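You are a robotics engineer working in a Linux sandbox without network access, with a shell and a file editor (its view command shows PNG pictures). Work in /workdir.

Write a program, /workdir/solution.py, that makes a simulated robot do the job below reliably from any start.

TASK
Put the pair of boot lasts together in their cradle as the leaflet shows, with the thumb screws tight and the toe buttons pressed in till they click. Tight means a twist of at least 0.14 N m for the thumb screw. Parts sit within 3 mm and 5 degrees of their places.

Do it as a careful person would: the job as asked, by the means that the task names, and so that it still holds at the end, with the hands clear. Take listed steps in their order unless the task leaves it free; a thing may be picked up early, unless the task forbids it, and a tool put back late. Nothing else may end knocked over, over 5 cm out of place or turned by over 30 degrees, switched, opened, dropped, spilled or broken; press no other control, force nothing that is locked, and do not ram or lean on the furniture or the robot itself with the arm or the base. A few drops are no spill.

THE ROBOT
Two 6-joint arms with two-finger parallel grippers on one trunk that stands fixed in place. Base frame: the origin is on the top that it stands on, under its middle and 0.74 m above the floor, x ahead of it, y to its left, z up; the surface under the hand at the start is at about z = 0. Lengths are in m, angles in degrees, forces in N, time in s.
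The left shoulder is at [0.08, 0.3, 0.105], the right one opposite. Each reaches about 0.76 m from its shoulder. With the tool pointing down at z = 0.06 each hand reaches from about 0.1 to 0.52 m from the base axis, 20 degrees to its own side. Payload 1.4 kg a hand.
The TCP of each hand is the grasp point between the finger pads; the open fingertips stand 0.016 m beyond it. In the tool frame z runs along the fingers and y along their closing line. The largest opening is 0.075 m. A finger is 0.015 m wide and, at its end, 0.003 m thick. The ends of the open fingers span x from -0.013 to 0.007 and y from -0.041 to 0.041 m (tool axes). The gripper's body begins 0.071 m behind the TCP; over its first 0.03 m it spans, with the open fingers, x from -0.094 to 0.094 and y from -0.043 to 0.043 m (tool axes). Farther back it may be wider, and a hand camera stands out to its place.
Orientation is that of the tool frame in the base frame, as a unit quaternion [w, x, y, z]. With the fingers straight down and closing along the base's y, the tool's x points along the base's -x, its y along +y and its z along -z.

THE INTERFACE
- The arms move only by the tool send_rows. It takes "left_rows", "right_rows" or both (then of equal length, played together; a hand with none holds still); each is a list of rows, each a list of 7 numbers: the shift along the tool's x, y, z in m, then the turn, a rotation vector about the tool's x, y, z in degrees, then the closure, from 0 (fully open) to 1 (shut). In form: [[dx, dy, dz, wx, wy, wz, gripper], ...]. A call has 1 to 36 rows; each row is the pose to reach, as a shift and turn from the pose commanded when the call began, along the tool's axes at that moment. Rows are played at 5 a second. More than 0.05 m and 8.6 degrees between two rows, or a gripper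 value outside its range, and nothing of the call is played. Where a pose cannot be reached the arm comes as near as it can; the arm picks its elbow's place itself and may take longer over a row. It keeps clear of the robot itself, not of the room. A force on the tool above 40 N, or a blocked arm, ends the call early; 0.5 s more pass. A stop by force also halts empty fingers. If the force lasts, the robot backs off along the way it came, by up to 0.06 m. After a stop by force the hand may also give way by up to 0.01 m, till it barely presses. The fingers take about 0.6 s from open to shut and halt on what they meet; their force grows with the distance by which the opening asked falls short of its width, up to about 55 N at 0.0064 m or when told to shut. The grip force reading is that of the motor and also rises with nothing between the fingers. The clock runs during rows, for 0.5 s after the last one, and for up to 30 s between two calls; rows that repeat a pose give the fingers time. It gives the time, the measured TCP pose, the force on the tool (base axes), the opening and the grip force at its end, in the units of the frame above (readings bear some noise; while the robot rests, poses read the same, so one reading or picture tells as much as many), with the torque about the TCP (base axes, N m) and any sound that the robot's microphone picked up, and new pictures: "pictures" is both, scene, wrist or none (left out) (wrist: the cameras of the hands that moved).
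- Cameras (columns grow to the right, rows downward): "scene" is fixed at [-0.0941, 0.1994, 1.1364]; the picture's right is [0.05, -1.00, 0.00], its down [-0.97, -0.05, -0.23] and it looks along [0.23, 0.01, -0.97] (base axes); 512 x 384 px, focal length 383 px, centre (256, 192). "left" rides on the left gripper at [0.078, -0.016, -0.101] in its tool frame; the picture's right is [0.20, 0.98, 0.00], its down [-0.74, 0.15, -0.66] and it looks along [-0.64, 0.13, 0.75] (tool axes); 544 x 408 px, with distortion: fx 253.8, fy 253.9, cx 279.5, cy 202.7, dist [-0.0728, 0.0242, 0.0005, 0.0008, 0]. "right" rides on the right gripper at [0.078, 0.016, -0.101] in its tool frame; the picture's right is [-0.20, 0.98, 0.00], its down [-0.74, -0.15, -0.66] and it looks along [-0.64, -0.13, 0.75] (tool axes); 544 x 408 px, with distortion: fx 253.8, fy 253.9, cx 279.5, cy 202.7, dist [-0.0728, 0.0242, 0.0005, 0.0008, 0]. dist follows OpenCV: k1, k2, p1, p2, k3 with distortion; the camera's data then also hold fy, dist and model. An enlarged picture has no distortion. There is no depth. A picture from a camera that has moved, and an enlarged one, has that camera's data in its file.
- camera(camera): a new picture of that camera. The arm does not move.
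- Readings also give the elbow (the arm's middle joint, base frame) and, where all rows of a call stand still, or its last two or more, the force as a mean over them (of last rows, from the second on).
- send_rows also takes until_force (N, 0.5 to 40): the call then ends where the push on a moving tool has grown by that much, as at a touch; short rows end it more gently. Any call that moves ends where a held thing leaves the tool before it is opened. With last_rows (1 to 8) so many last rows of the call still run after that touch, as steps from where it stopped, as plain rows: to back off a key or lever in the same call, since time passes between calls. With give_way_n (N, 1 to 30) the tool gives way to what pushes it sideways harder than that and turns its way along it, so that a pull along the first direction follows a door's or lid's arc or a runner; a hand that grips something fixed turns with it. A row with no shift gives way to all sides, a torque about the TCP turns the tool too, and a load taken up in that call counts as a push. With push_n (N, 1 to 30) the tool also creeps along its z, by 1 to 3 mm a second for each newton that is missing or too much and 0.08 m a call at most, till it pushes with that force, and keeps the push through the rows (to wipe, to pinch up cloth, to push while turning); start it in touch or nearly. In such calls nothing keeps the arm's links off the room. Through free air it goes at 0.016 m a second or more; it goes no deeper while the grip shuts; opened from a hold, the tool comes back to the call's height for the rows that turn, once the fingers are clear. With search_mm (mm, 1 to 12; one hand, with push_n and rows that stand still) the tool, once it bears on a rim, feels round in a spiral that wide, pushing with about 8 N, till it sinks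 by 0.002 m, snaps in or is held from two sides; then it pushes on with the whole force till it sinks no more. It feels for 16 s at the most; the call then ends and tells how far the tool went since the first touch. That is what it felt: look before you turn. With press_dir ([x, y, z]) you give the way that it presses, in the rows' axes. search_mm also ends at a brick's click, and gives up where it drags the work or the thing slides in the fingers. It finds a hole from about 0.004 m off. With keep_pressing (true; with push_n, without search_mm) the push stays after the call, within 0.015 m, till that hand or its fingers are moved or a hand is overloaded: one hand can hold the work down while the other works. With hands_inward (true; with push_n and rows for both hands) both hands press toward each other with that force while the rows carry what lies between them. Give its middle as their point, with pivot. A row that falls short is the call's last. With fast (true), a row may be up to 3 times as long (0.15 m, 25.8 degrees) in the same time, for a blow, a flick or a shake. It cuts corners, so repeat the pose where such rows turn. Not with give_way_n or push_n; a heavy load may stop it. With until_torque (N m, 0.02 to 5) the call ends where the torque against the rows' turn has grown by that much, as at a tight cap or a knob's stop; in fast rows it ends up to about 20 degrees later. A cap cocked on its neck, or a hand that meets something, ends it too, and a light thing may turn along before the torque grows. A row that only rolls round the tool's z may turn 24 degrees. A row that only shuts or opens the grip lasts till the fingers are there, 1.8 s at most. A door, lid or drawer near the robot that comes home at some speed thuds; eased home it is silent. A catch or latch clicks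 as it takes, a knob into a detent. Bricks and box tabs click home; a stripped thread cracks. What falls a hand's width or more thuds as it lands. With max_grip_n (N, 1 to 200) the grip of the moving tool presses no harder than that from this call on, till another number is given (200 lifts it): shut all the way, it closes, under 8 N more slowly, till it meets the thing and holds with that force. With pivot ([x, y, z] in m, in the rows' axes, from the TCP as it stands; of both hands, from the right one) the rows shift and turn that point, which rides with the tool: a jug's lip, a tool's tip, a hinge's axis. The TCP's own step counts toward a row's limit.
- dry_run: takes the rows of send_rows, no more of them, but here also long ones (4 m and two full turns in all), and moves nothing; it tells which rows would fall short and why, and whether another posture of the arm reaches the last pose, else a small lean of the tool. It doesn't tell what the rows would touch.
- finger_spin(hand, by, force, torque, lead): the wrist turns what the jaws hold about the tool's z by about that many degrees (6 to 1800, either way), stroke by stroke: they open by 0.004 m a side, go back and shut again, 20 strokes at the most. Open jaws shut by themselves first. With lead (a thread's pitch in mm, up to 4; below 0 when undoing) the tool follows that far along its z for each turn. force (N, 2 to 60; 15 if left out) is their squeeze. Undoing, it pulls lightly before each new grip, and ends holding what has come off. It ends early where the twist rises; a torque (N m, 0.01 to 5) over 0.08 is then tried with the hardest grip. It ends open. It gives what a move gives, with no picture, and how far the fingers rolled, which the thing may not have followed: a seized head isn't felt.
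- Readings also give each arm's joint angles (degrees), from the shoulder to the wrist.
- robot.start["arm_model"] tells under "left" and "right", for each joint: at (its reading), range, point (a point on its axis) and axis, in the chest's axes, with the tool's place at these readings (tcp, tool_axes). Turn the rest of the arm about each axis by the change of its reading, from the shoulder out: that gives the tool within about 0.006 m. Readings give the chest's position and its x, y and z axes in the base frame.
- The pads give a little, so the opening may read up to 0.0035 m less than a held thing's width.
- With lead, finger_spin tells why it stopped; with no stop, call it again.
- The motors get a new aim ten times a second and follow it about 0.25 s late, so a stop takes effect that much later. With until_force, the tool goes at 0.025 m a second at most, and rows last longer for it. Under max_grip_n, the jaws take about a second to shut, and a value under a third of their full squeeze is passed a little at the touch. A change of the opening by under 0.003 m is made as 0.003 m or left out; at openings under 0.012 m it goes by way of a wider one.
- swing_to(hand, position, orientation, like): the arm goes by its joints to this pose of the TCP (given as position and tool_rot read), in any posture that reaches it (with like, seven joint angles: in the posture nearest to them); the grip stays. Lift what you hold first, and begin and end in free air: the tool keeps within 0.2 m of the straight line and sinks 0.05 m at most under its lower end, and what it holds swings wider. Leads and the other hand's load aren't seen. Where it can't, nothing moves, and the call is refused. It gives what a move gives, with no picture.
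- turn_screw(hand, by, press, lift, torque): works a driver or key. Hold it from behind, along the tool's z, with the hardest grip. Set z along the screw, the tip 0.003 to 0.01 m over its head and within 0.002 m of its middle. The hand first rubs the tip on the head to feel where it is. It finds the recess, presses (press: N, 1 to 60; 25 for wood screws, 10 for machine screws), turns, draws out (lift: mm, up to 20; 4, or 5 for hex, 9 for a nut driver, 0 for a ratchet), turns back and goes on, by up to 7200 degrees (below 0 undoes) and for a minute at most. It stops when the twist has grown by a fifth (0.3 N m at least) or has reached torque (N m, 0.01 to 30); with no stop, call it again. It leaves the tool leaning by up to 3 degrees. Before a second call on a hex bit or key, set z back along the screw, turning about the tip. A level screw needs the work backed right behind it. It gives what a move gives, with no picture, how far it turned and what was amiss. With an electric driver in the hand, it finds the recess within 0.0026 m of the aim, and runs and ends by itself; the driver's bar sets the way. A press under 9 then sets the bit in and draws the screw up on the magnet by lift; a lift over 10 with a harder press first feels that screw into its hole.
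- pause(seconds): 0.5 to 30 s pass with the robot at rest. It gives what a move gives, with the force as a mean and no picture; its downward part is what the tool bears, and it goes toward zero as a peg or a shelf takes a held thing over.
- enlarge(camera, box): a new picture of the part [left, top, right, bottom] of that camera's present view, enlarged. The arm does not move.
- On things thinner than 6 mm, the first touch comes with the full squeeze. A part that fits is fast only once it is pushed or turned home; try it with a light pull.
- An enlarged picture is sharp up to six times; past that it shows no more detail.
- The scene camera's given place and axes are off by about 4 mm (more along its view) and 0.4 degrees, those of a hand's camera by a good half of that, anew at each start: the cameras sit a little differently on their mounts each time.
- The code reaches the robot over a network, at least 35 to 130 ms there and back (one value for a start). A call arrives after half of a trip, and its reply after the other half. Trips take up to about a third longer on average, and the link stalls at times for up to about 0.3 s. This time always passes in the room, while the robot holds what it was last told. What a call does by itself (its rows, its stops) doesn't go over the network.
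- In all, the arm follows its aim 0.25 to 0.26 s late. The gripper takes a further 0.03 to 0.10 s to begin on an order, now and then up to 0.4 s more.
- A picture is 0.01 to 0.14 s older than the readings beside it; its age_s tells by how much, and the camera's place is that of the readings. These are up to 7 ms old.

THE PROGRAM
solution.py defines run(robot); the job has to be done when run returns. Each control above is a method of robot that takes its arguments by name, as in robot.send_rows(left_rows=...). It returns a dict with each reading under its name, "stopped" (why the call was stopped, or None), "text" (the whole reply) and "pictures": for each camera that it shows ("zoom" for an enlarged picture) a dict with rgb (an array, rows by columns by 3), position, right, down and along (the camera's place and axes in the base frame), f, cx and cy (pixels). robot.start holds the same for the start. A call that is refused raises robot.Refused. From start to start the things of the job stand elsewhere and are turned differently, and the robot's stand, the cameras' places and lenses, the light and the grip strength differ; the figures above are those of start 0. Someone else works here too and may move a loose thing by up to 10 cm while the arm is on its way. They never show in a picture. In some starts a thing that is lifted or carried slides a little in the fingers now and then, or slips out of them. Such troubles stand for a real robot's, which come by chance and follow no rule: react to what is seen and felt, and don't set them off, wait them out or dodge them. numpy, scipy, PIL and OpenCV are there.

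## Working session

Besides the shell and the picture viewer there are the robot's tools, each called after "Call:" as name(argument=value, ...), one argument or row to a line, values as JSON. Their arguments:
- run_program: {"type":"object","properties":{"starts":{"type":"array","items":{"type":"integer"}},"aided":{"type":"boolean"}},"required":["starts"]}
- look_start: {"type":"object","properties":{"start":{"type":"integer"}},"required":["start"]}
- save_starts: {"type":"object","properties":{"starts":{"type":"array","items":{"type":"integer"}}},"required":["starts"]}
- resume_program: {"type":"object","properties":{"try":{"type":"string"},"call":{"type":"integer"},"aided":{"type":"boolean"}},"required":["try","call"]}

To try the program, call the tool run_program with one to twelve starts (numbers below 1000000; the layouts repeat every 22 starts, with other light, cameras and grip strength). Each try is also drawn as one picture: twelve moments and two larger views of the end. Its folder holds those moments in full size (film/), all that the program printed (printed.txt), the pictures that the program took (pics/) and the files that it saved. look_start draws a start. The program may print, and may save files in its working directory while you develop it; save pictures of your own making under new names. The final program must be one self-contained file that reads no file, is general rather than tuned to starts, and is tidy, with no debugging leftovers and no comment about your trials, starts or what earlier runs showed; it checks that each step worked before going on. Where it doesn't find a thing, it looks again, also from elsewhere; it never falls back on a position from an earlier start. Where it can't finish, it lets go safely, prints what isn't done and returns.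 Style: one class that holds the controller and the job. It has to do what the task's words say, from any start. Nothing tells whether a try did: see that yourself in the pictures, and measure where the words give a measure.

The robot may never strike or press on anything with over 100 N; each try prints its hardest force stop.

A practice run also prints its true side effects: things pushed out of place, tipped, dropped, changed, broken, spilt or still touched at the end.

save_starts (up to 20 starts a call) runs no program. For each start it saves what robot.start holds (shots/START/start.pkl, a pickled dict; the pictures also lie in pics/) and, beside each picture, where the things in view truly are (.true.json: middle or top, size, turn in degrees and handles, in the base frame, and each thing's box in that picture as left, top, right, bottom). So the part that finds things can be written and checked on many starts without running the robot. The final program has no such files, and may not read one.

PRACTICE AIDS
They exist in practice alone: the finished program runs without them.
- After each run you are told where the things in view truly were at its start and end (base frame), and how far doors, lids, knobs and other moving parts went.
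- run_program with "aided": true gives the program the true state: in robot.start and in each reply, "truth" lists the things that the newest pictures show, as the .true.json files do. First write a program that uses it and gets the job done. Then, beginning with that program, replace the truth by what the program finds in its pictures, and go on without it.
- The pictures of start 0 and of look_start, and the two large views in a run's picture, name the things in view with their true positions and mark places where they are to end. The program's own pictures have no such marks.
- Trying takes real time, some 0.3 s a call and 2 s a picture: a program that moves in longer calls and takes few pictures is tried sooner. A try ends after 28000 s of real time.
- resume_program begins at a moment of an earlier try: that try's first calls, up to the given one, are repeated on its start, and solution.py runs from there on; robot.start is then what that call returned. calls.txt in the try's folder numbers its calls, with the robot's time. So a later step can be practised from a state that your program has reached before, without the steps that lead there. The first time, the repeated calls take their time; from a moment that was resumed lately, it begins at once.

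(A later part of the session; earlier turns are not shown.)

```bash
cd /workdir; cat src/c_vision.py; cat dev/bz.py dev/t32.py dev/lib.py dev/rp.py dev/ed.py
```

```text
# ----------------------------------------------------------------------------------------------------- vision

# The cells of the maps of the table, and the heights at which room is mapped and blocks are sought.
CELL = 8 * MM
CELLS = np.stack(np.meshgrid(np.arange(-0.12, 0.72, CELL), np.arange(-0.75, 0.9, CELL), 0, indexing='ij'), -1)[:, :, 0]
PLACES = CELLS[6:-10:3, ::3].reshape(-1, 3)
ROOM_LEVELS = np.array([2, 14, 26, 38, 50]) * MM
BLOCK_LEVELS = np.array([8, 28, 55, 82]) * MM


def layers(heights):
    return CELLS + np.multiply.outer(heights, [0, 0, 1])[:, None, None]


def cells_under(points):
    cells = np.round((points[..., :2] - CELLS[0, 0, :2]) / CELL).clip(0, np.array(CELLS.shape[:2]) - 1)
    return tuple(np.moveaxis(cells.astype(int), -1, 0))


def footprint(points):
    """The cells under these points and next to them."""
    mask = np.zeros(CELLS.shape[:2], np.uint8)
    mask[cells_under(points)] = 1
    return cv2.dilate(mask, np.ones((3, 3))) > 0


def make_view(picture):
    """An undistorted picture with its edge features and its reported camera pose."""
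    rgb = picture['rgb']
    centre = np.array([picture['cx'], picture['cy']]) - 0.5
    if 'dist' in picture:
        bent, straight = (np.array([[picture['f'], 0, centre[0]], [0, fy, centre[1]], [0, 0, 1]])
                          for fy in (picture['fy'], picture['f']))
        maps = cv2.initUndistortRectifyMap(bent, np.array(picture['dist'], float), None, straight,
                                           rgb.shape[1::-1], cv2.CV_32FC1)
        rgb = cv2.remap(rgb, *maps, cv2.INTER_CUBIC, borderMode=cv2.BORDER_REPLICATE)
    axes = Rotation.from_matrix(np.c_[picture['right'], picture['down'], picture['along']]).as_matrix()
    return Record(rgb=cv2.GaussianBlur(rgb, (0, 0), 0.7), focal=picture['f'], centre=centre, tints={},
                  size=np.array(rgb.shape[1::-1]), reported=pose(axes, picture['position']))


def project(view, points):
    """Pixels of points in the camera's frame; those behind the camera fall far outside."""
    depth = points[..., 2:]
    return np.where(depth > 0.02, view.focal * points[..., :2] / np.maximum(depth, 0.02) + view.centre, -1e4)


def in_picture(view, pixels, border=3):
    return np.all((pixels >= border) & (pixels < view.size - 1 - border), -1)


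def sample(image, pixels):
    """Image values at pixels (rows x columns x 2)."""
    return cv2.remap(image, pixels.astype(np.float32), None, cv2.INTER_LINEAR, borderMode=cv2.BORDER_REPLICATE)


def ramp(values, zero, one):
    return np.clip((values - zero) / (one - zero), 0, 1)


def shades(view):
    """Logarithms of red over green and of blue over green, which depend little on shadow, and of the brightness."""
    logs = np.log(view.rgb.astype(np.float32) + 8)
    return np.stack([logs[..., 0] - logs[..., 1], logs[..., 2] - logs[..., 1], logs[..., 1]], -1)


def tint(view, name):
    """How well each pixel fits a material's colour, from 0 to 255; colours are judged against the table's."""
    if name not in view.tints:
        red, blue, light = np.moveaxis(shades(view) - np.float32(view.source.table), -1, 0)
        rules = {'table': lambda: ramp(np.hypot(red, 0.85 * blue), 0.06, 0.04) * ramp(light, -1.1, -0.9),
                 'green': lambda: ramp(red, -0.05, -0.15) * ramp(blue, -0.1, -0.3),
                 'brown': lambda: ramp(red, 0.05, 0.1) * ramp(red, 0.4, 0.3) * ramp(abs(blue + 0.08), 0.25, 0.17),
                 'red': lambda: ramp(red, 0.35, 0.5) * ramp(blue + 0.25 * red, -0.05, 0.1),
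                 'blue': lambda: ramp(blue - red, 0.4, 0.6),
                 'brass': lambda: ramp(blue, -0.3, -0.55) * ramp(red, -0.02, 0.08) * ramp(red, 0.6, 0.45),
                 'pale': lambda: ramp(blue, -0.02, 0.04) * ramp(light, -0.5, -0.3),
                 'grey': lambda: ramp(blue - red, 0.06, 0.12) * ramp(np.hypot(red, blue), 0.4, 0.3) * ramp(light, -1.3, -1),
                 'work': lambda: np.maximum(tint(view, 'green'), tint(view, 'brown')) / 255,
                 'steel': lambda: np.ones_like(red),
                 'hollow': lambda: ramp(cv2.morphologyEx(light, cv2.MORPH_BLACKHAT, np.ones((27, 27))), 0.45, 0.75)}
        view.tints[name] = np.round(255 * rules[name]()).astype(np.uint8)
    return view.tints[name]


def ground(view):
    """How well each pixel fits the table or the cradle."""
    return np.maximum(tint(view, 'table'), tint(view, 'brown'))


def silhouette(view, triangles):
    """The pixels that triangles in the camera's frame cover."""
    mask = np.zeros(view.size[::-1], np.uint8)
    for corners in np.round(project(view, triangles[triangles[..., 2].min(1) > 0.021])).astype(np.int32):
        cv2.fillConvexPoly(mask, corners, 255)
    return mask


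def seen_at(view, image, points):
    """Values from 0 to 1 that an image of the view has at points of the room; 0 outside it."""
    pixels = project(view, apply(inverse(view.camera), points.reshape(-1, 3)))
    columns, rows = np.round(pixels).clip(0, view.size - 1).astype(int).T
    return (in_picture(view, pixels, 1) * image[rows, columns] / np.float32(255)).reshape(points.shape[:-1])


def at_height(view, pixel, height):
    """Where the ray through a pixel comes down to a height; far off if it doesn't."""
    ray = view.camera[:3, :3] @ np.r_[(pixel - view.centre) / view.focal, 1]
    return view.camera[:3, 3] + ray * (view.camera[2, 3] - height) / max(-ray[2], 0.01)


def best_matches(maps, weights, points, yaws):
    """Match a template, given by points with x, y and the number of a map, to maps of the table.

    Yields the places where it matches, best first; for each a list of scores and poses over the yaws, best first.
    """
    scores, half = [], int(norm(points[:, :2]).max() / CELL) + 2
    for yaw in yaws:
        cells = np.round(points[:, :2] @ turn(Z, yaw)[:2, :2].T / CELL).astype(int) + half
        kernels = np.zeros((len(maps), 2 * half + 1, 2 * half + 1), np.float32)
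        np.add.at(kernels, (points[:, 2].astype(int), *cells.T), weights)
        scores.append(sum(cv2.filter2D(layer, -1, kernel, borderType=cv2.BORDER_CONSTANT)
                          for layer, kernel in zip(maps, kernels) if kernel.any()))
    scores, cells = np.reshape(scores, (len(yaws), -1)), CELLS.reshape(-1, 3)
    for _ in range(4):
        distances = norm(cells - cells[scores.max(0).argmax()])
        near = np.flatnonzero(distances < 0.04)
        best = near[scores[:, near].argmax(1)]
        yield sorted([(row[i], shift(*cells[i]) @ turn(Z, yaw)) for row, i, yaw in zip(scores, best, yaws)],
                     key=lambda match: -match[0])
        scores[:, distances < 0.07] = -1


def block_template(shape):
    """Points within a block at each of BLOCK_LEVELS, and points just outside it, with their weights."""
    points, weights, step = [], [], CELL / 2
    places = grid(*[np.arange(-0.1, 0.1, step)] * 2)
    for level, height in enumerate(BLOCK_LEVELS):
        solid_there = shape.points[shape.points[:, 2] > height, :2]
        distance = cKDTree(np.r_[solid_there, [[9, 9]]]).query(places)[0]
        below = cKDTree(shape.points[:, :2]).query(places)[0]
        inside, outside = distance < 2.5 * MM, (distance > 7 * MM) & (below < 0.015)
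        points.append(np.c_[places, np.full(len(places), level)][inside | outside])
        weights.append(np.where(inside, 1, -0.5)[inside | outside])
    weights = np.concatenate(weights)
    return weights / weights.clip(0).sum(), np.concatenate(points)


def tangent_planes(view, patch, free):
    """Planes through the camera that touch a patch of the picture: normal, offset, and whether the patch ends freely."""
    pixels, directions = np.argwhere(patch)[:, ::-1], circle(0, 0, 0, 1, 16)[:, :2]
    ends = pixels[np.argmax(pixels @ directions.T, 0)]
    normals = unit(np.c_[directions, np.sum(directions * (view.centre - ends), 1) / view.focal]) @ view.camera[:3, :3].T
    return np.c_[normals, normals @ view.camera[:3, 3], free[ends[:, 1], ends[:, 0]] > 0]


def fit_planes(shape, planes, random):
    """Poses, best first, in which a shape touches the planes; it may pass those at which it isn't seen to end."""
    corners = shape.triangles.reshape(-1, 3)
    corners = corners[ConvexHull(corners).vertices]
    normals, offsets, free = planes[:, :3], planes[:, 3], planes[:, 4] > 0
    turns = Rotation.from_quat(random.normal(size=(5000, 4))).as_matrix()[:, None]
    for scatter in (7, 4, 2, 0):
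        flat = turns.reshape(-1, 3, 3)
        extents = np.stack([(normal @ flat @ corners.T).max(1) for normal in normals], 1) - offsets
        weights = np.ones_like(extents) * (free + 0.05)
        for width in (12, 8, 5, 3, 3):
            weighted = normals.T * weights[:, None]
            places = -np.linalg.solve(weighted @ normals, weighted @ extents[..., None])[..., 0]
            errors = extents + places @ normals.T
            errors = np.where(free, errors, np.minimum(errors, 0)) / (width * MM)
            weights = (free | (errors < 0)) / (1 + errors ** 2) + 1e-3
        costs = np.log1p(errors ** 2).mean(1).reshape(turns.shape[:2])
        best = (np.arange(len(costs)) * costs.shape[1] + costs.argmin(1))[np.argsort(costs.min(1))[:50]]
        changes = Rotation.from_rotvec(random.normal(size=(40, 3)) * scatter * DEGREE * (np.arange(40) > 0)[:, None])
        turns = flat[best, None] @ changes.as_matrix()
    return pose(flat[best], places[best])


def hidden(points, triangles, slack=1.2 * MM):
    """Which points the triangles hide; both are in the camera's frame."""
    normals = np.cross(triangles[:, 1] - triangles[:, 0], triangles[:, 2] - triangles[:, 0])
    offsets = np.sum(normals * triangles[:, 0], 1)
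    facing = offsets < -1e-12
    triangles, normals, offsets = triangles[facing], normals[facing], offsets[facing]
    rays = unit(points).astype(np.float32)
    within = np.ones((len(points), len(triangles)), bool)
    for corner in range(3):
        within &= rays @ unit(np.cross(triangles[:, corner], triangles[:, corner - 2])).T.astype(np.float32) < 1e-5
    ray, face = np.nonzero(within)
    distance = offsets[face] / np.minimum(np.sum(rays[ray] * normals[face], 1), -1e-20)
    out = np.zeros(len(points), bool)
    out[ray[distance < norm(points[ray]) - slack]] = True
    return out


def cradle_edges(shape, eye, focal):
    """The cradle's rims, and the feet of those walls that show wide enough."""
    to_eye = eye - shape.upper[:, 0]
    ahead = np.sum(shape.outward * to_eye, 1)
    width = focal * ahead * (shape.upper[:, 0, 2] - shape.lower[:, 0, 2]) / norm(to_eye) ** 2
    outer = np.arange(len(width)) < 4
    return np.r_[shape.upper[(width < 0) | (width > 3)], shape.lower[(width > 3) | (outer & (width >= 0))]]


def outline(view, thing, place, blockers):
    """Points on the edges that a thing shows at this place in the camera's frame, and the edges' directions."""
    if thing.kind == 'work':
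        return np.moveaxis(thing.edges[in_picture(view, project(view, apply(place, thing.edges[:, 0])))], 1, 0)
    shape, eye = thing.shape, inverse(place)[:3, 3]
    if thing.kind == 'cradle':
        edges = cradle_edges(shape, eye, view.focal)
        lift = np.zeros((len(edges), 3))
    else:
        facing = np.sum(shape.between * (eye - shape.smooth.mean(1))[:, None], -1) > 0
        rim = facing[:, 0] != facing[:, 1]
        sharp = shape.sharp[~(shape.seams & thing.cover.seated)]
        edges = np.r_[sharp, shape.smooth[rim]]
        lift = np.r_[np.zeros((len(sharp), 3)), shape.between[rim].sum(1) * 0.1 * MM]
    ends = apply(place, edges)
    lengths = np.minimum(view.focal * norm(np.cross(unit(ends[:, 0]), unit(ends[:, 1]))), 1000)
    total = np.cumsum(lengths)
    marks = np.arange(0.5, total[-1], np.clip(total[-1] / 700, 2, 7))
    edge = np.searchsorted(total, marks)
    directions = edges[edge, 1] - edges[edge, 0]
    points = edges[edge, 1] - directions * ((total[edge] - marks) / lengths[edge])[:, None]
    seen = apply(place, points + lift[edge])
    shown = in_picture(view, project(view, seen))
    shown[shown] = ~hidden(seen[shown], np.r_[apply(place, shape.triangles), blockers])
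    return points[shown], unit(directions[shown])


def edge_geometry(view, place, points, directions):
    """Pixels of edge points, the edges' normals in the picture, and how a twist moves the edges along them."""
    seen = apply(place, points)
    pixels = project(view, seen)
    normals = unit(project(view, seen + 1e-4 * directions @ place[:3, :3].T) - pixels)[:, ::-1] * [1, -1]
    slopes = view.focal / seen[:, 2:] * np.c_[normals, -np.sum(normals * seen[:, :2], 1) / seen[:, 2]]
    return pixels, normals, np.c_[slopes, np.cross(seen, slopes)]


def edge_strength(view, thing, points, pixels, normals, reach):
    """Contrast along each normal, and how far the thing's colour borders on it."""
    across = pixels[:, None] + np.arange(-reach - 2, reach + 3)[:, None] * normals[:, None]
    along = normals[:, None, ::-1] * [1, -1]
    red, green, blue = np.moveaxis(sum(sample(view.rgb, across + k * along) / 3.0 for k in (-1.3, 0, 1.3)), -1, 0)
    features = np.stack([(red + green + blue) / 3, 2 * (green - red), 1.2 * (green - blue)], -1)
    light = cv2.blur(features[..., 0], (9, 1))[:, 2:-2] + 15
    colour = sample(tint(view, thing.colour), across) / 255
    colour = np.maximum(colour[:, :-4], colour[:, 4:])
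    if thing.kind == 'screw':
        colour[points[:, 2] < -6.5 * MM] = 1
    return norm(features[:, 3:-1] - features[:, 1:-3]) / light, 0.25 + 0.75 * colour


DRAWS = np.r_[np.zeros((1, 6)), np.random.default_rng(0).normal(size=(1200, 6))]
FEWEST_EDGE_POINTS, GOOD_SHARE = 16, 0.6


def search_edges(view, thing, place, doubt, blockers):
    """The place within the doubt that puts most of the outline on edges, found from coarse to fine."""
    limit = np.inf
    for _ in range(5):
        points, directions = outline(view, thing, place, blockers)
        if len(points) < FEWEST_EDGE_POINTS:
            break
        step = 1 + len(points) // 220
        points, directions = points[::step], directions[::step]
        pixels, normals, motion = edge_geometry(view, place, points, directions)
        narrowed = np.linalg.inv(np.linalg.inv(doubt) + motion.T @ motion / len(points) / limit ** 2)
        twists = DRAWS @ np.linalg.cholesky((narrowed + narrowed.T) / 2).T
        offsets = motion @ twists.T
        scatter = offsets.std()
        if scatter < 1:
            break
        reach = int(min(3 * scatter + 3, 90))
        contrast, colour = edge_strength(view, thing, points, pixels, normals, reach)
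        scores = (np.minimum(contrast / 0.2, 1) * colour).astype(np.float32)
        scores = cv2.dilate(scores, np.ones((1, 1 + 2 * int(scatter / 6)), np.uint8))
        scores = cv2.GaussianBlur(scores, (0, 1), max(0.7, scatter / 6))
        scores -= scores.mean(1, keepdims=True)
        scores[:, [0, -1]] = 0
        columns = np.clip(np.round(offsets).astype(int) + reach, 0, 2 * reach)
        place = from_twist(twists[np.take_along_axis(scores, columns, 1).sum(0).argmax()]) @ place
        limit = scatter / 4.5
    return place


def fit_edges(view, thing, expected, doubt, blockers):
    """Fit a thing's outline to the picture, near the place expected in the camera's frame.

    Gives the place, what the edges tell about a twist of it (information and pull), and the share that matched.
    """
    place = search_edges(view, thing, expected, doubt, blockers)
    prior = np.linalg.inv(doubt)
    for widening in (2.5, 1.4, 1):
        points, directions = outline(view, thing, place, blockers)
        if len(points) < FEWEST_EDGE_POINTS:
            return None
        pixels, normals, motion = edge_geometry(view, place, points, directions)
        tolerance = max(0.8, 0.3 * MM * view.focal / np.median(apply(place, points)[:, 2]))
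        reach = int(2 * tolerance * widening + 2)
        contrast, colour = edge_strength(view, thing, points, pixels, normals, reach)
        before, middle, after = contrast[:, :-2], contrast[:, 1:-1], contrast[:, 2:]
        steps = np.arange(1 - reach, reach)
        worth = (middle >= before) * (middle > after) * ramp(middle, 0.02, 0.11) * colour[:, 1:-1]
        best = np.arange(len(points)), np.argmax(worth * middle ** 0.3 * np.exp(-2 * (steps / reach) ** 2), 1)
        fraction = np.clip((before - after)[best] / np.minimum(2 * (before - 2 * middle + after)[best], -1e-6), -1, 1)
        targets = pixels + (steps[best[1]] + fraction)[:, None] * normals
        for _ in range(4):
            pixels, _, motion = edge_geometry(view, place, points, directions)
            errors = np.sum((targets - pixels) * normals, 1)
            matched = worth[best] / (1 + (errors / (1.5 * tolerance * widening)) ** 2) ** 2
            weighted = motion.T * matched / (2.5 * tolerance ** 2)
            information, pull = weighted @ motion, weighted @ errors
            twist = np.linalg.solve(information + prior, pull + prior @ to_twist(expected @ inverse(place)))
            place, pull = from_twist(twist) @ place, pull - information @ twist
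    return Record(place=place, information=information, pull=pull, share=matched.mean(), count=len(points),
                  points=points, matched=matched)
from rp import *
L0=load('033_start10')[0][:1]
J0=LastAssembler(Fake(L0[0]));shapes=[(p.shape,p.holds) for p in J0.parts];cs=J0.cradle.shape
def case(f):
    D,view,close,idx,st,th=pickle.load(open(f,'rb'))
    J=LastAssembler.__new__(LastAssembler);J.__dict__.update(D);J.cradle.shape=cs
    for p,h in zip(J.parts,shapes):p.shape,p.holds=h
    return J,view,close,J.parts[idx],st,th
"collect approaches"
from rp import *
for run in sys.argv[1:]:
    L=load(run)[0];idxs=sorted(int(f.split('_')[-1][:-4]) for f in glob.glob(f'/workdir/runs/{run}/J_*.pkl'))
    lines=open(f'/workdir/runs/{run}/lines.txt').readlines()
    S=[(int(l.split()[0]),' '.join(l.split()[2:4])) for l in lines if l.split()[1]=='snap'][:12]
    for k,(i,name) in enumerate([(0,None)]+S[:-1]):
        if i:J,R=replay(run,i,L=L)
        else:R=Replay(L,0,99999);J=LastAssembler(R);attach(J,R);del J.absorb
        part=J.parts[k];insp=J.inspect
        def z(arm,p,*a):
            seen=insp(arm,p,*a);fr=sys._getframe(1)
            if seen and fr.f_code.co_name=='approach' and not p.seated and 'tolerance' not in fr.f_locals and 'seen' not in fr.f_locals:
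                D={k:v for k,v in J.__dict__.items() if not callable(v)};D.update(robot=None,views=J.views[-1:],unmapped=[],clutter=None,stand=None)
                hs=[(q.holds,q.shape) for q in J.parts];cs=J.cradle.shape;J.cradle.shape=None
                for q in J.parts:q.holds=q.shape=None
                v=J.views[-1];tt=v.tints;v.tints={}
                pickle.dump((D,J.arms.index(arm) if False else int(arm is J.arms[1]),[q is p for q in J.parts].index(True),fr.f_locals['grasp'],fr.f_locals['hold']),open(f'/workdir/tmp/ap/{run}_{R.i:04d}.pkl','wb'))
                v.tints=tt
                for q,h in zip(J.parts,hs):q.holds,q.shape=h
                J.cradle.shape=cs
            return seen
        J.inspect=z
        if part.kind=='screw':
            def stop(p):raise End('seated')
            J.tighten=stop
        R.end=min(S[k][0],i+260)
        try:
            if not i:J.begin()
            J.complete(part);print(run,part.name,'ok',R.i)
        except End as e:print(run,part.name,e,R.i)
        except Exception as e:print(run,part.name,repr(e),R.i)
import glob,sys,pickle,time,os
sys.path.insert(0,'/workdir')
from tools_montage import montage
_src=''.join(open(f).read() for f in sorted(glob.glob('/workdir/src/[a-w]_*.py')))
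open('/workdir/tmp/all_src.py','w').write(_src)
exec(compile(_src,'/workdir/tmp/all_src.py','exec'))
np.set_printoptions(precision=3,suppress=True,linewidth=170)
class Fake:
    def __init__(s,st): s.start=st
def show(view,fits,sc=1.5,gamma=.8):
    im=cv2.resize((255*(view.rgb[...,::-1]/255.)**gamma).astype(np.uint8),None,fx=sc,fy=sc,interpolation=cv2.INTER_CUBIC)
    for f in fits:
        if f is None:continue
        U=(project(view,apply(f.place,f.points))+.5)*sc-.5
        for u,m in zip(U,f.matched):
            if abs(u).max()<3000:cv2.circle(im,tuple(np.round(u*16).astype(int).tolist()),12,(0,255,255) if m>.4 else (0,0,255),-1,cv2.LINE_AA,4)
        cv2.putText(im,'%.2f'%f.share,tuple(np.median(U,0).astype(int).tolist()),0,.5,(255,0,255),2)
    return im
KINDS={'forepart':'fore','heel part':'heel','instep block':'instep'}
def truth_pose(J,th):
    "-> thing,pose for green parts"
    n=th['name'].split(' ',1)
    if n[-1] not in KINDS:return None,None
    t=[p for p in J.parts if p.name==n[0]+' '+KINDS[n[1]]][0];P=t.shape.points;c=(P.min(0)+P.max(0))/2
    return t,shift(*th['centre'])@turn(Z,th['yaw'])@shift(*-c)
def load(run):
    L,T=pickle.load(open(glob.glob(f'/workdir/runs/{run}*/log.pkl')[0] if '_' not in run else f'/workdir/runs/{run}/log.pkl','rb'))
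    for e in L:
        for p in e['pictures'].values():p['rgb']=cv2.imdecode(p['rgb'],-1)
    return L,T
def report(J,T):
    out=['cradle %s sd %s wall %.3f'%(np.round(J.cradle.pose[:3,3]*1000),np.sqrt(np.diag(J.doubt)[J.cradle.slot[:2]]).round(4)*1000,J.wall)]
    for th in T:
        t,P=truth_pose(J,th)
        if t:out.append(t.name[0]+t.kind[0]+(' MISSING' if t.pose is None else ' %s %.1f'%(np.round((J.world_pose(t)[:3,3]-P[:3,3])*1000).astype(int),rotation_vector(inverse(P)@J.world_pose(t))[2]/DEGREE)))
    for p in J.parts[6:]:
        if p.pose is None:out.append(p.name+' MISSING');continue
        W=J.world_pose(p);z=np.array(PROFILES[p.kind])[:,1];c=apply(W,np.array([[0,0,(z.min()+z.max())/2*MM]]))[0]
        th=min([t for t in T if p.kind in t['name']] or T,key=lambda t:norm(t['centre']-c))
        out.append('%s%s %s tilt %d/%d'%(p.name[0],p.kind[0],np.round((c-th['centre'])*1000).astype(int),np.arccos(W[2,2].clip(-1,1))/DEGREE,th.get('tilt',0)))
    return '; '.join(out)
def mapimg(J,sc=4):
    h=np.logical_and.accumulate(~J.clear).sum(0);im=cv2.applyColorMap((h*50).astype(np.uint8),cv2.COLORMAP_JET)
    c=J.clutter_points();c=c[(c[:,2]>.06)&(c[:,0]<J.far+.25)]
    if len(c):im[footprint(c)]=200
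    im=cv2.resize(im,None,fx=sc,fy=sc,interpolation=0)
    for t in J.known():
        for u in ((apply(J.world_pose(t),t.shape.points)[:,:2]-CELLS[0,0,:2])/CELL*sc+sc/2).astype(int).tolist():cv2.circle(im,u[::-1],0,(60,90,140) if t.kind=='cradle' else (0,255,0) if t.kind in BLOCKS else (255,255,255),-1)
    return np.ascontiguousarray(im[::-1,::-1])
class Replay:
    "feeds logged pictures; a zoom is the logged one if it covers the box's middle, else an upscaled crop"
    def __init__(s,L): s.L=L;s.start=L[0];s.i=0
    def camera(s,camera): return s.L[s.i]
    def enlarge(s,camera,box):
        c=np.add(box[:2],box[2:])/2
        for e in s.L[s.i+1:]:
            if e['call']!='enlarge':break
            b=e['kw']['box']
            if norm(np.add(b[:2],b[2:])/2-c)<.15*(b[2]-b[0]):return e
        p=dict(s.L[s.i]['pictures'][camera]);v=make_view(p);x0,y0,x1,y1=box;k=544/(x1-x0)
        p.pop('dist',0);p['rgb']=cv2.resize(v.rgb[y0:y1,x0:x1],(544,int(round((y1-y0)*k))),interpolation=cv2.INTER_CUBIC);p['f']*=k;p['cx']=(p['cx']-x0)*k;p['cy']=(p['cy']-y0)*k
        return {'pictures':{'zoom':p}}
def replay(L,hook=None,log=None,end=None,prep=None):
    R=Replay(L);J=LastAssembler(R)
    if log:J.log=log
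    if prep:prep(J)
    for i,e in enumerate(L[1:end],1):
        R.i=i
        if 'left_opening' in e:J.note(e)
        elif e['call']=='camera':
            v=J.observe({'scene':J.scene,'left':J.arms[0],'right':J.arms[1]}[e['kw']['camera']]);v.i=i
            if hook:hook(J,v,e)
    return J
def loadJ(path):
    J=LastAssembler(Fake(pickle.load(open('/workdir/shots/0/start.pkl','rb'))));fresh=J.parts;J.__dict__.update(pickle.load(open('/workdir/runs/'+path,'rb')))
    for p,f in zip(J.parts,fresh):p.shape,p.holds=f.shape,f.holds;p.cover=J.parts[4+(p.side<0)];p.__dict__.setdefault('last_seen',None)
    for a in J.arms:a.__dict__.setdefault('barred',[])
    return J
def angs(T):return 'tilt %d roll %d'%(np.degrees(np.arctan2(T[2,0],-T[2,2])),np.degrees(np.arcsin(T[2,1])))
def why(J,p,n=6,tools=None,rise=LIFT,arms=None):
    h=p.holds[int(os.environ.get('H',0))];room=J.room((arms or J.arms)[0],without=p,parked=True)
    if tools is None:tools=(spins_of(p,p.pose[None],15)[0][:,None]@h.grasps).reshape(-1,4,4)
    tools=tools[tools[:,2,2]<-.2]
    for arm in arms or J.arms:
        room=J.room(arm,without=p,parked=True);sp=hand_spheres(arm.side,h.opening*MM);needed=.5*MM+.035*np.r_[norm(sp[:,:3]-[0,0,.012]),[.3]*9,-1/70]
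        q=np.stack([J.postures(arm,t) for t in (tools,J.leaned(arm,tools@shift(0,0,-h.back*MM)),J.leaned(arm,shift(0,0,rise*MM)@tools))],1);s=J.within_limits(arm,q)
        ok=np.flatnonzero(s.min(1)>-8)
        if not len(ok):print(arm.name,'unreachable');continue
        g=J.gaps(arm,q[ok].reshape(-1,6),room,sp).reshape(len(ok),3,-1)-needed
        for j in np.argsort(-np.minimum(g.min((1,2))*1000,(s[ok].min(1)-3)))[:n]:
            k,i=np.unravel_index(g[j].argmin(),g[j].shape);c=J.arm_spheres(arm,q[ok[j],k],sp)[0][min(i,len(sp)+8)]
            print(arm.name[0],angs(tools[ok[j]]),q[ok[j],0].round(),'spare',s[ok[j]].round(),'slack %.1f'%(g[j].min()*1000),'way',k,(sp[i]*1000).round() if i<len(sp) else 'link%d'%(i-len(sp)),'at',(c*1000).round(),'vs',(room.tree.data[room.tree.query(c)[1]]*1000).round())
def overlay(e,p):
    if not e.get('fits') or os.environ.get('N'):return p['rgb'][...,::-1].copy()
    im=make_view(p).rgb[...,::-1].copy()
    for n,U,M in e['fits']:
        for u,m in zip(U.astype(float),M):
            if abs(u).max()<3000:cv2.circle(im,tuple(np.round(u*16).astype(int).tolist()),14,(0,255,255) if m>.4 else (255,0,255),-1,cv2.LINE_AA,4)
    return im
"replay of a logged run from a snapshot"
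from lib import *
exec(open('/workdir/dev/rec.py').read())
class End(BaseException):pass
class Replay:
    class Refused(Exception):pass
    def __init__(s,L,i,end):s.L=L;s.i=i;s.end=end;s.start=L[0];s.log=L[:i+1];s.lines=[];s.base=0;s.time=0;s.loose=False
    def __getattr__(s,n):
        def f(**kw):
            s.i+=1
            if s.i>s.end or s.i>=len(s.L):raise End('end')
            e=s.L[s.i]
            if e['call']!=n:raise End('diverged at %d: %s vs %s'%(s.i,n,e['call']))
            s.log.append(e);return dict(e)
        return f
def replay(run,i,end=99999,L=None):
    L=L or load(run)[0];R=Replay(L,i,end)
    J=restore(R,f'/workdir/runs/{run}/J_{i}.pkl');R.base=0;del J.absorb
    return J,R
def snaps(run):
    return {' '.join(l.split()[2:4]):int(l.split()[0]) for l in reversed(open(f'/workdir/runs/{run}/lines.txt').readlines()) if ' snap ' in l and ' t ' in l}
def truth_at(R,name):
    for e in R.L[R.i::-1]:
        for t in e.get('truth') or []:
            if t['name']==name:return t
def edit(p,*pairs):
    if isinstance(pairs[0],str):pairs=[pairs]
    p='/workdir/src/'+p if '/' not in p else p
    s=open(p).read()
    for a,b in pairs:
        assert s.count(a)==1,(p,s.count(a),a)
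        s=s.replace(a,b)
    open(p,'w').write(s)
def between(p,a,b,new):
    p='/workdir/src/'+p if '/' not in p else p
    s=open(p).read();i=s.index(a);j=s.index(b,i) if b else len(s);open(p,'w').write(s[:i]+new+s[j:])
def append(p,new):
    open('/workdir/src/'+p,'a').write(new)
```

```bash
cd /workdir/dev; ls -lt | head -12; cat t33.py; echo ------; cat t31.py; echo -----; cat t.py; ls ../tmp/ap | wc -l; ls ../tmp/bz | wc -l; pgrep -af python | head
```

```text
total 528
-rw-r--r-- 1 agent agent    803 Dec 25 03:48 t33.py
-rw-r--r-- 1 agent agent   1831 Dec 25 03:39 t32.py
-rw-r--r-- 1 agent agent    317 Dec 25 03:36 t31.py
-rw-r--r-- 1 agent agent   1165 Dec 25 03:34 t30.py
-rw-r--r-- 1 agent agent    385 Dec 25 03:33 bz.py
-rw-r--r-- 1 agent agent   1609 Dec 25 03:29 t29.py
-rw-r--r-- 1 agent agent   1057 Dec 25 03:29 rp.py
-rw-r--r-- 1 agent agent   1151 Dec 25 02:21 x13.py
-rw-r--r-- 1 agent agent    722 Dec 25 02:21 e.py
-rw-r--r-- 1 agent agent   1268 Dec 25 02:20 t28.py
-rw-r--r-- 1 agent agent    319 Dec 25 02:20 t27.py
import pickle,glob,numpy as np
rows=[]
for d in sorted(glob.glob('/workdir/runs/03[023]_*')):
    try:L,T=pickle.load(open(d+'/log.pkl','rb'))
    except Exception:continue
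    for l in open(d+'/lines.txt'):
        if ' closed ' in l:
            w=l.replace('[','').replace(']','').split();i=int(w[0]);h='left' if 'left_rows' in L[i]['kw'] else 'right'
            j=i-1
            while L[j]['call']!='send_rows':j-=1
            F=np.array(L[j][h+'_wrist_force']);m=np.array(w[5:8],float)*1000
            rows.append((np.linalg.norm(F),d[-11:],i,w[3],w[4],F,m))
print(len(rows),np.percentile([r[0] for r in rows],[50,75,90,95]))
for r in sorted(rows,key=lambda r:-r[0])[:22]:print('%.1f'%r[0],*r[1:])
print()
for r in sorted(rows,key=lambda r:-np.linalg.norm(r[6]))[:14]:print('%.1f'%r[0],*r[1:])
------
from rp import *
J,R=replay('033_start26',953)
p=J.parts[10].pose[:3,3];print(p)
i,j=cells_under(p[None]);i=int(i[0]);j=int(j[0])
h=np.logical_and.accumulate(~J.clear).sum(0)
print(CELLS[i,j-14:j+8,1].round(3))
for a in range(i-9,i+10):print('%.3f'%CELLS[a,0,0],' '.join(str(x) if x else '.' for x in h[a,j-14:j+8]))
-----
from lib import *
ims=[];lab=[]
for s in (1,4,9,11):
    L,T=load(f'028_start{s}');ls=open(f'/workdir/runs/028_start{s}/lines.txt').read().split('\n')
    i0=[int(l.split()[0]) for l in ls if ' left [' in l][0]
    z=[i for i in range(i0,len(L)) if L[i]['call']=='enlarge'][:5]
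    for i in [i0]+z:
        while not L[i]['pictures']:i-=1
        ims.append(list(L[i]['pictures'].values())[0]['rgb'][...,::-1].copy());lab.append(f'{s}:{i}')
montage(ims,'/workdir/tmp/m.png',6,.5,lab)
69
225
```

```bash
cd /workdir; grep -n "button" src/b_shapes.py; grep -n "def hand_spheres" -A28 src/*.py; grep -n "def leeway" -A8 src/*.py; grep -n "def gripper_triangles" -A22 src/*.py
```

```text
48:           'thimble': (BORE, 0, CROWN + 4), 'button': (SOCKET, 0, SOCKET_FLOOR + 6)}
63:            'button': [(2.8, -13), (3.8, -12), (3.8, -6), (7, -6), (7, 4), (5, 6)]}
src/b_shapes.py:231:def hand_spheres(side, opening):
src/b_shapes.py-232-    """Spheres (x, y, z, radius) in the tool frame that cover the hand and its camera."""
src/b_shapes.py-233-    half = opening / MM / 2
src/b_shapes.py-234-    rows = ((14, 2, (-2, 1.5, 5)), (9, 3, (4, -2, -8)), (2, 4, (3, -6, -15)), (-8, 6, (1, -12, -24)),
src/b_shapes.py-235-            (-20, 8, (-1, -18, -36)), (-34, 11, (-4, -28, -52)), (-48, 10, (-80,)), (-58, 14, (-7, -40, -76)))
src/b_shapes.py-236-    fingers = [(x, sign * (half + radius), z, radius) for z, radius, xs in rows for x in xs for sign in (1, -1)]
src/b_shapes.py-237-    body = [(x, y, -86, 22) for x in (-12, -44, -74) for y in (-25, 25)]
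src/b_shapes.py-238-    return np.array(fingers + body + [(-44, 0, -120, 37), (85, -16 * side, -108, 21), (40, -8 * side, -115, 14)]) * MM
src/b_shapes.py-239-
src/b_shapes.py-240-
src/b_shapes.py-241-def leeway(spheres):
src/b_shapes.py-242-    """The gap that the hand's spheres need: the farther from the fingertips, the less sure their place."""
src/b_shapes.py-243-    return 0.5 * MM + 0.035 * norm(spheres[:, :3] - [0, 0, 0.012])
src/b_shapes.py-244-
src/b_shapes.py-245-
src/b_shapes.py-246-# Spheres that stand for the blocks where they may hide something.
src/b_shapes.py-247-BULK = {'heel': np.array([(-30, 0, 30, 38), (-10, 0, 70, 36), (35, 0, 25, 38)]) * MM,
src/b_shapes.py-248-        'fore': np.array([(-25, 0, 18, 44), (25, 0, 8, 42)]) * MM, 'instep': np.array([(-8, 0, 14, 38)]) * MM}
src/b_shapes.py-249-
src/b_shapes.py-250-# Spheres that cover the upper arm, the forearm and the wrist, by link.
src/b_shapes.py-251-ARM_SPHERES = {1: np.array([(0, 0, z, 44) for z in (140, 200, 264)]) * MM,
src/b_shapes.py-252-               2: np.array([(x, 0, 60, radius) for x, radius in ((45, 45), (115, 33), (180, 33), (245, 42))]) * MM,
src/b_shapes.py-253-               3: np.array([(0, 0, -74, 40), (52, 0, -65, 36)]) * MM}
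src/b_shapes.py-254-
src/b_shapes.py-255-
src/b_shapes.py-256-def sphere_points(spheres):
src/b_shapes.py-257-    directions = unit(grid(*[np.linspace(-1, 1, 6)] * 3))
src/b_shapes.py-258-    return thin((spheres[:, None, :3] + spheres[:, None, 3:] * directions).reshape(-1, 3), 8 * MM)
src/b_shapes.py-259-
src/b_shapes.py:241:def leeway(spheres):
src/b_shapes.py-242-    """The gap that the hand's spheres need: the farther from the fingertips, the less sure their place."""
src/b_shapes.py-243-    return 0.5 * MM + 0.035 * norm(spheres[:, :3] - [0, 0, 0.012])
src/b_shapes.py-244-
src/b_shapes.py-245-
src/b_shapes.py-246-# Spheres that stand for the blocks where they may hide something.
src/b_shapes.py-247-BULK = {'heel': np.array([(-30, 0, 30, 38), (-10, 0, 70, 36), (35, 0, 25, 38)]) * MM,
src/b_shapes.py-248-        'fore': np.array([(-25, 0, 18, 44), (25, 0, 8, 42)]) * MM, 'instep': np.array([(-8, 0, 14, 38)]) * MM}
src/b_shapes.py-249-
src/b_shapes.py:222:def gripper_triangles(opening):
src/b_shapes.py-223-    """The fingers and the gripper's body in the tool frame, as far as they block the hand's camera."""
src/b_shapes.py-224-    half = opening / MM / 2
src/b_shapes.py-225-    finger = np.array([rectangle(back, front, half - 0.5, half + thickness, z) for z, back, front, thickness in (
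src/b_shapes.py-226-        (17, -5, 8, 4), (-14, -40, 9, 14), (-45, -80, 10, 24), (-71, -92, 10, 29))])
src/b_shapes.py-227-    body = np.array([rectangle(-92, 18, -half - 38, half + 38, z) for z in (-70, -100)])
src/b_shapes.py-228-    return np.concatenate([triangles_of(rings * MM) for rings in (finger, finger * [1, -1, 1], body)])
src/b_shapes.py-229-
src/b_shapes.py-230-
src/b_shapes.py-231-def hand_spheres(side, opening):
src/b_shapes.py-232-    """Spheres (x, y, z, radius) in the tool frame that cover the hand and its camera."""
src/b_shapes.py-233-    half = opening / MM / 2
src/b_shapes.py-234-    rows = ((14, 2, (-2, 1.5, 5)), (9, 3, (4, -2, -8)), (2, 4, (3, -6, -15)), (-8, 6, (1, -12, -24)),
src/b_shapes.py-235-            (-20, 8, (-1, -18, -36)), (-34, 11, (-4, -28, -52)), (-48, 10, (-80,)), (-58, 14, (-7, -40, -76)))
src/b_shapes.py-236-    fingers = [(x, sign * (half + radius), z, radius) for z, radius, xs in rows for x in xs for sign in (1, -1)]
src/b_shapes.py-237-    body = [(x, y, -86, 22) for x in (-12, -44, -74) for y in (-25, 25)]
src/b_shapes.py-238-    return np.array(fingers + body + [(-44, 0, -120, 37), (85, -16 * side, -108, 21), (40, -8 * side, -115, 14)]) * MM
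src/b_shapes.py-239-
src/b_shapes.py-240-
src/b_shapes.py-241-def leeway(spheres):
src/b_shapes.py-242-    """The gap that the hand's spheres need: the farther from the fingertips, the less sure their place."""
src/b_shapes.py-243-    return 0.5 * MM + 0.035 * norm(spheres[:, :3] - [0, 0, 0.012])
src/b_shapes.py-244-
```

```bash
cd /workdir/dev; cat t30.py; sed -n 1,30p t29.py; cat t13.py; cat mock.py | head -60
```

```text
from bz import *
res=[];ims=[]
for f in sorted(glob.glob('/workdir/tmp/bz/*.pkl')):
    J,view,close,part,st,th=case(f)
    if st[0]!='enlarged':continue
    place,effect=J.expect(close,part);own=twist_map(place)
    doubt=1.5*effect@J.doubt@effect.T+own@spread(1,(5,5,.01))@own.T
    bl=J.blockers(close,part,place)
    fits=[fit_edges(close,part,place@fl,doubt,bl) for fl in (np.eye(4),turn(X,180))]
    if not all(fits):continue
    ang=np.degrees(np.arccos(-place[:3,2]@unit(place[:3,3])))
    def sh(ft,w):return ft.matched[w].sum()/(w.sum()+8)
    ends=[max(sh(ft,ft.points[:,2]>5.5*MM),sh(ft,ft.points[:,2]<-12.5*MM)) for ft in fits]
    tops=[sh(ft,ft.points[:,2]>5.5*MM) for ft in fits];tips=[sh(ft,ft.points[:,2]<-12.5*MM) for ft in fits]
    wrong='start17' in f and int(f[-8:-4])<830
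    d=fits[0].share-fits[1].share
    res.append((wrong,ang,d,tops[0],tops[1],tips[0],tips[1],f[-11:-4],st[2][:8],show(close,fits[:1],.4),show(close,fits[1:],.4)))
pickle.dump(res,open('/workdir/tmp/res.pkl','wb'))
for r in sorted(res,key=lambda r:(r[0],r[2]))[:25]+[r for r in res if r[0]]:print(r[0],r[7],r[8],'ang %d dshare %.2f top %.2f %.2f tip %.2f %.2f'%r[1:7])
"collect all button inspections"
from rp import *
import copy
out=[]
for run in sys.argv[2:]:
    S=snaps(run);L=load(run)[0]
    for idx,prev in ((10,'right thimble'),(11,'left button')):
        if prev not in S:continue
        J,R=replay(run,S[prev],L=L);part=J.parts[idx];zoom=J.zoom;ctx=['']
        def z(view,points):
            close=zoom(view,points);who=sys._getframe(1).f_code.co_name
            if close and part.pose is not None and who in('enlarged','lean_of'):
                st=[sys._getframe(k).f_code.co_name for k in range(1,5)]
                lg=J.__dict__.pop('log');zz=J.__dict__.pop('zoom');keep=J.robot,J.views,J.unmapped,J.clear,J.clutter,J.stand;J.robot=J.views=J.unmapped=J.clear=J.clutter=J.stand=None
                hs=[(p.holds,p.shape) for p in J.parts];cs=J.cradle.shape;J.cradle.shape=None
                for p in J.parts:p.holds=p.shape=None
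                pickle.dump(({k:v for k,v in J.__dict__.items() if not callable(v)},view,close,idx,st,truth_at(R,('red' if idx==10 else 'blue')+' toe button')),open(f'/workdir/tmp/bz/{run}_{R.i:04d}.pkl','wb'))
                for p,h in zip(J.parts,hs):p.holds,p.shape=h
                J.cradle.shape=cs;J.robot,J.views,J.unmapped,J.clear,J.clutter,J.stand=keep;J.log=lg;J.zoom=zz
            return close
        J.zoom=z
        def find(p):raise End('find')
        if part.pose is not None:J.find=find
        t0=time.time()
        try:J.complete(part);print(run,part.name,'ok',R.i,round(time.time()-t0))
        except End as e:print(run,part.name,e,R.i)
        except Exception as e:print(run,part.name,repr(e),R.i)
from mock import *
class M(Mock):
    k=0
    def dry_run(s,**kw):
        r=np.array(list(kw.values())[0]);assert len(r)<=36;return {'text':'every row is in reach'}
    def send_rows(s,**kw):
        r=Mock.send_rows(s,**kw);s.n+=1
        for h in SIDES:
            if h+'_rows' in kw and kw[h+'_rows'][-1][6]==1:r[h+'_opening']=s.st[h+'_opening']=.02
        if 'until_torque' in kw:
            s.k+=1
            if s.k>4:r['stopped']='torque'
        if 'push_n' in kw:r['heard']='snap'
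        return r
J=loadJ(sys.argv[1]);J.wall=.79;J.latched=False;R=J.robot=M(0)
for a in J.arms:
    R.T[a.name]=a.command;a.barred=[]
exec(open('rec.py').read().split('def fmt')[1].split('def attach')[0].join(['def fmt','']))
J.log=lambda *a:a[0]!='~' and print(R.n,R.rows,*map(fmt,a))
J.inspect=lambda *a,**k:True
J.lean_of=lambda v,b:J.seat(b);J.photograph=lambda a:None
for i in eval(sys.argv[2]):
    t=time.time();J.complete(J.parts[i]);print(J.parts[i].name,J.parts[i].done,time.time()-t)
"kinematic stand-in for the robot, to shake out coding errors"
from lib import *
class Mock:
    class Refused(Exception):pass
    def __init__(s,n):
        s.start=pickle.load(open(f'/workdir/shots/{n}/start.pkl','rb'));s.st=dict(s.start);s.n=0;s.rows=0
        s.T={h:tool_pose(sd,np.delete(s.st[h+'_joint angles'],2)) for h,sd in SIDES.items()}
        import json;s.st['truth']=s.start['truth']=json.load(open(f'/workdir/shots/{n}/pics/000_scene.true.json'))['things']
    def rep(s,p={}):
        for h,sd in SIDES.items():s.st[h+'_joint angles']=np.insert(posture(sd,s.T[h]),2,0).tolist()
        return {**s.st,'stopped':None,'text':'','pictures':p}
    def swing_to(s,hand,position,orientation,like):
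        s.T[hand]=tool_pose(SIDES[hand],np.delete(like,2));return s.rep()
    def send_rows(s,**kw):
        for h in SIDES:
            if h+'_rows' in kw:
                r=np.array(kw[h+'_rows']);P=from_twist(np.c_[r[:,:3],r[:,3:6]*DEGREE]);d=to_twist(inverse(np.r_[np.eye(4)[None],P[:-1]])@P)
                assert len(r)<=36 and norm(d[:,:3]).max()<.05 and norm(d[:,3:]).max()<8.6*DEGREE,(norm(d[:,:3]).max(),norm(d[:,3:]).max()/DEGREE)
                s.T[h]=s.T[h]@P[-1];s.rows+=len(r);s.st[h+'_opening']=.075*(1-r[-1,6])
        return s.rep()
    def pic(s,c):
        p=dict(s.start['pictures'][c])
        if c!='scene':C=s.T[c]@camera_mount(SIDES[c]);p.update(position=C[:3,3],right=C[:3,0],down=C[:3,1],along=C[:3,2])
        return p
    def camera(s,camera):return {'text':'','pictures':{camera:s.pic(camera)}}
    def enlarge(s,camera,box):return {'text':'','pictures':{'zoom':s.pic(camera)}}
```

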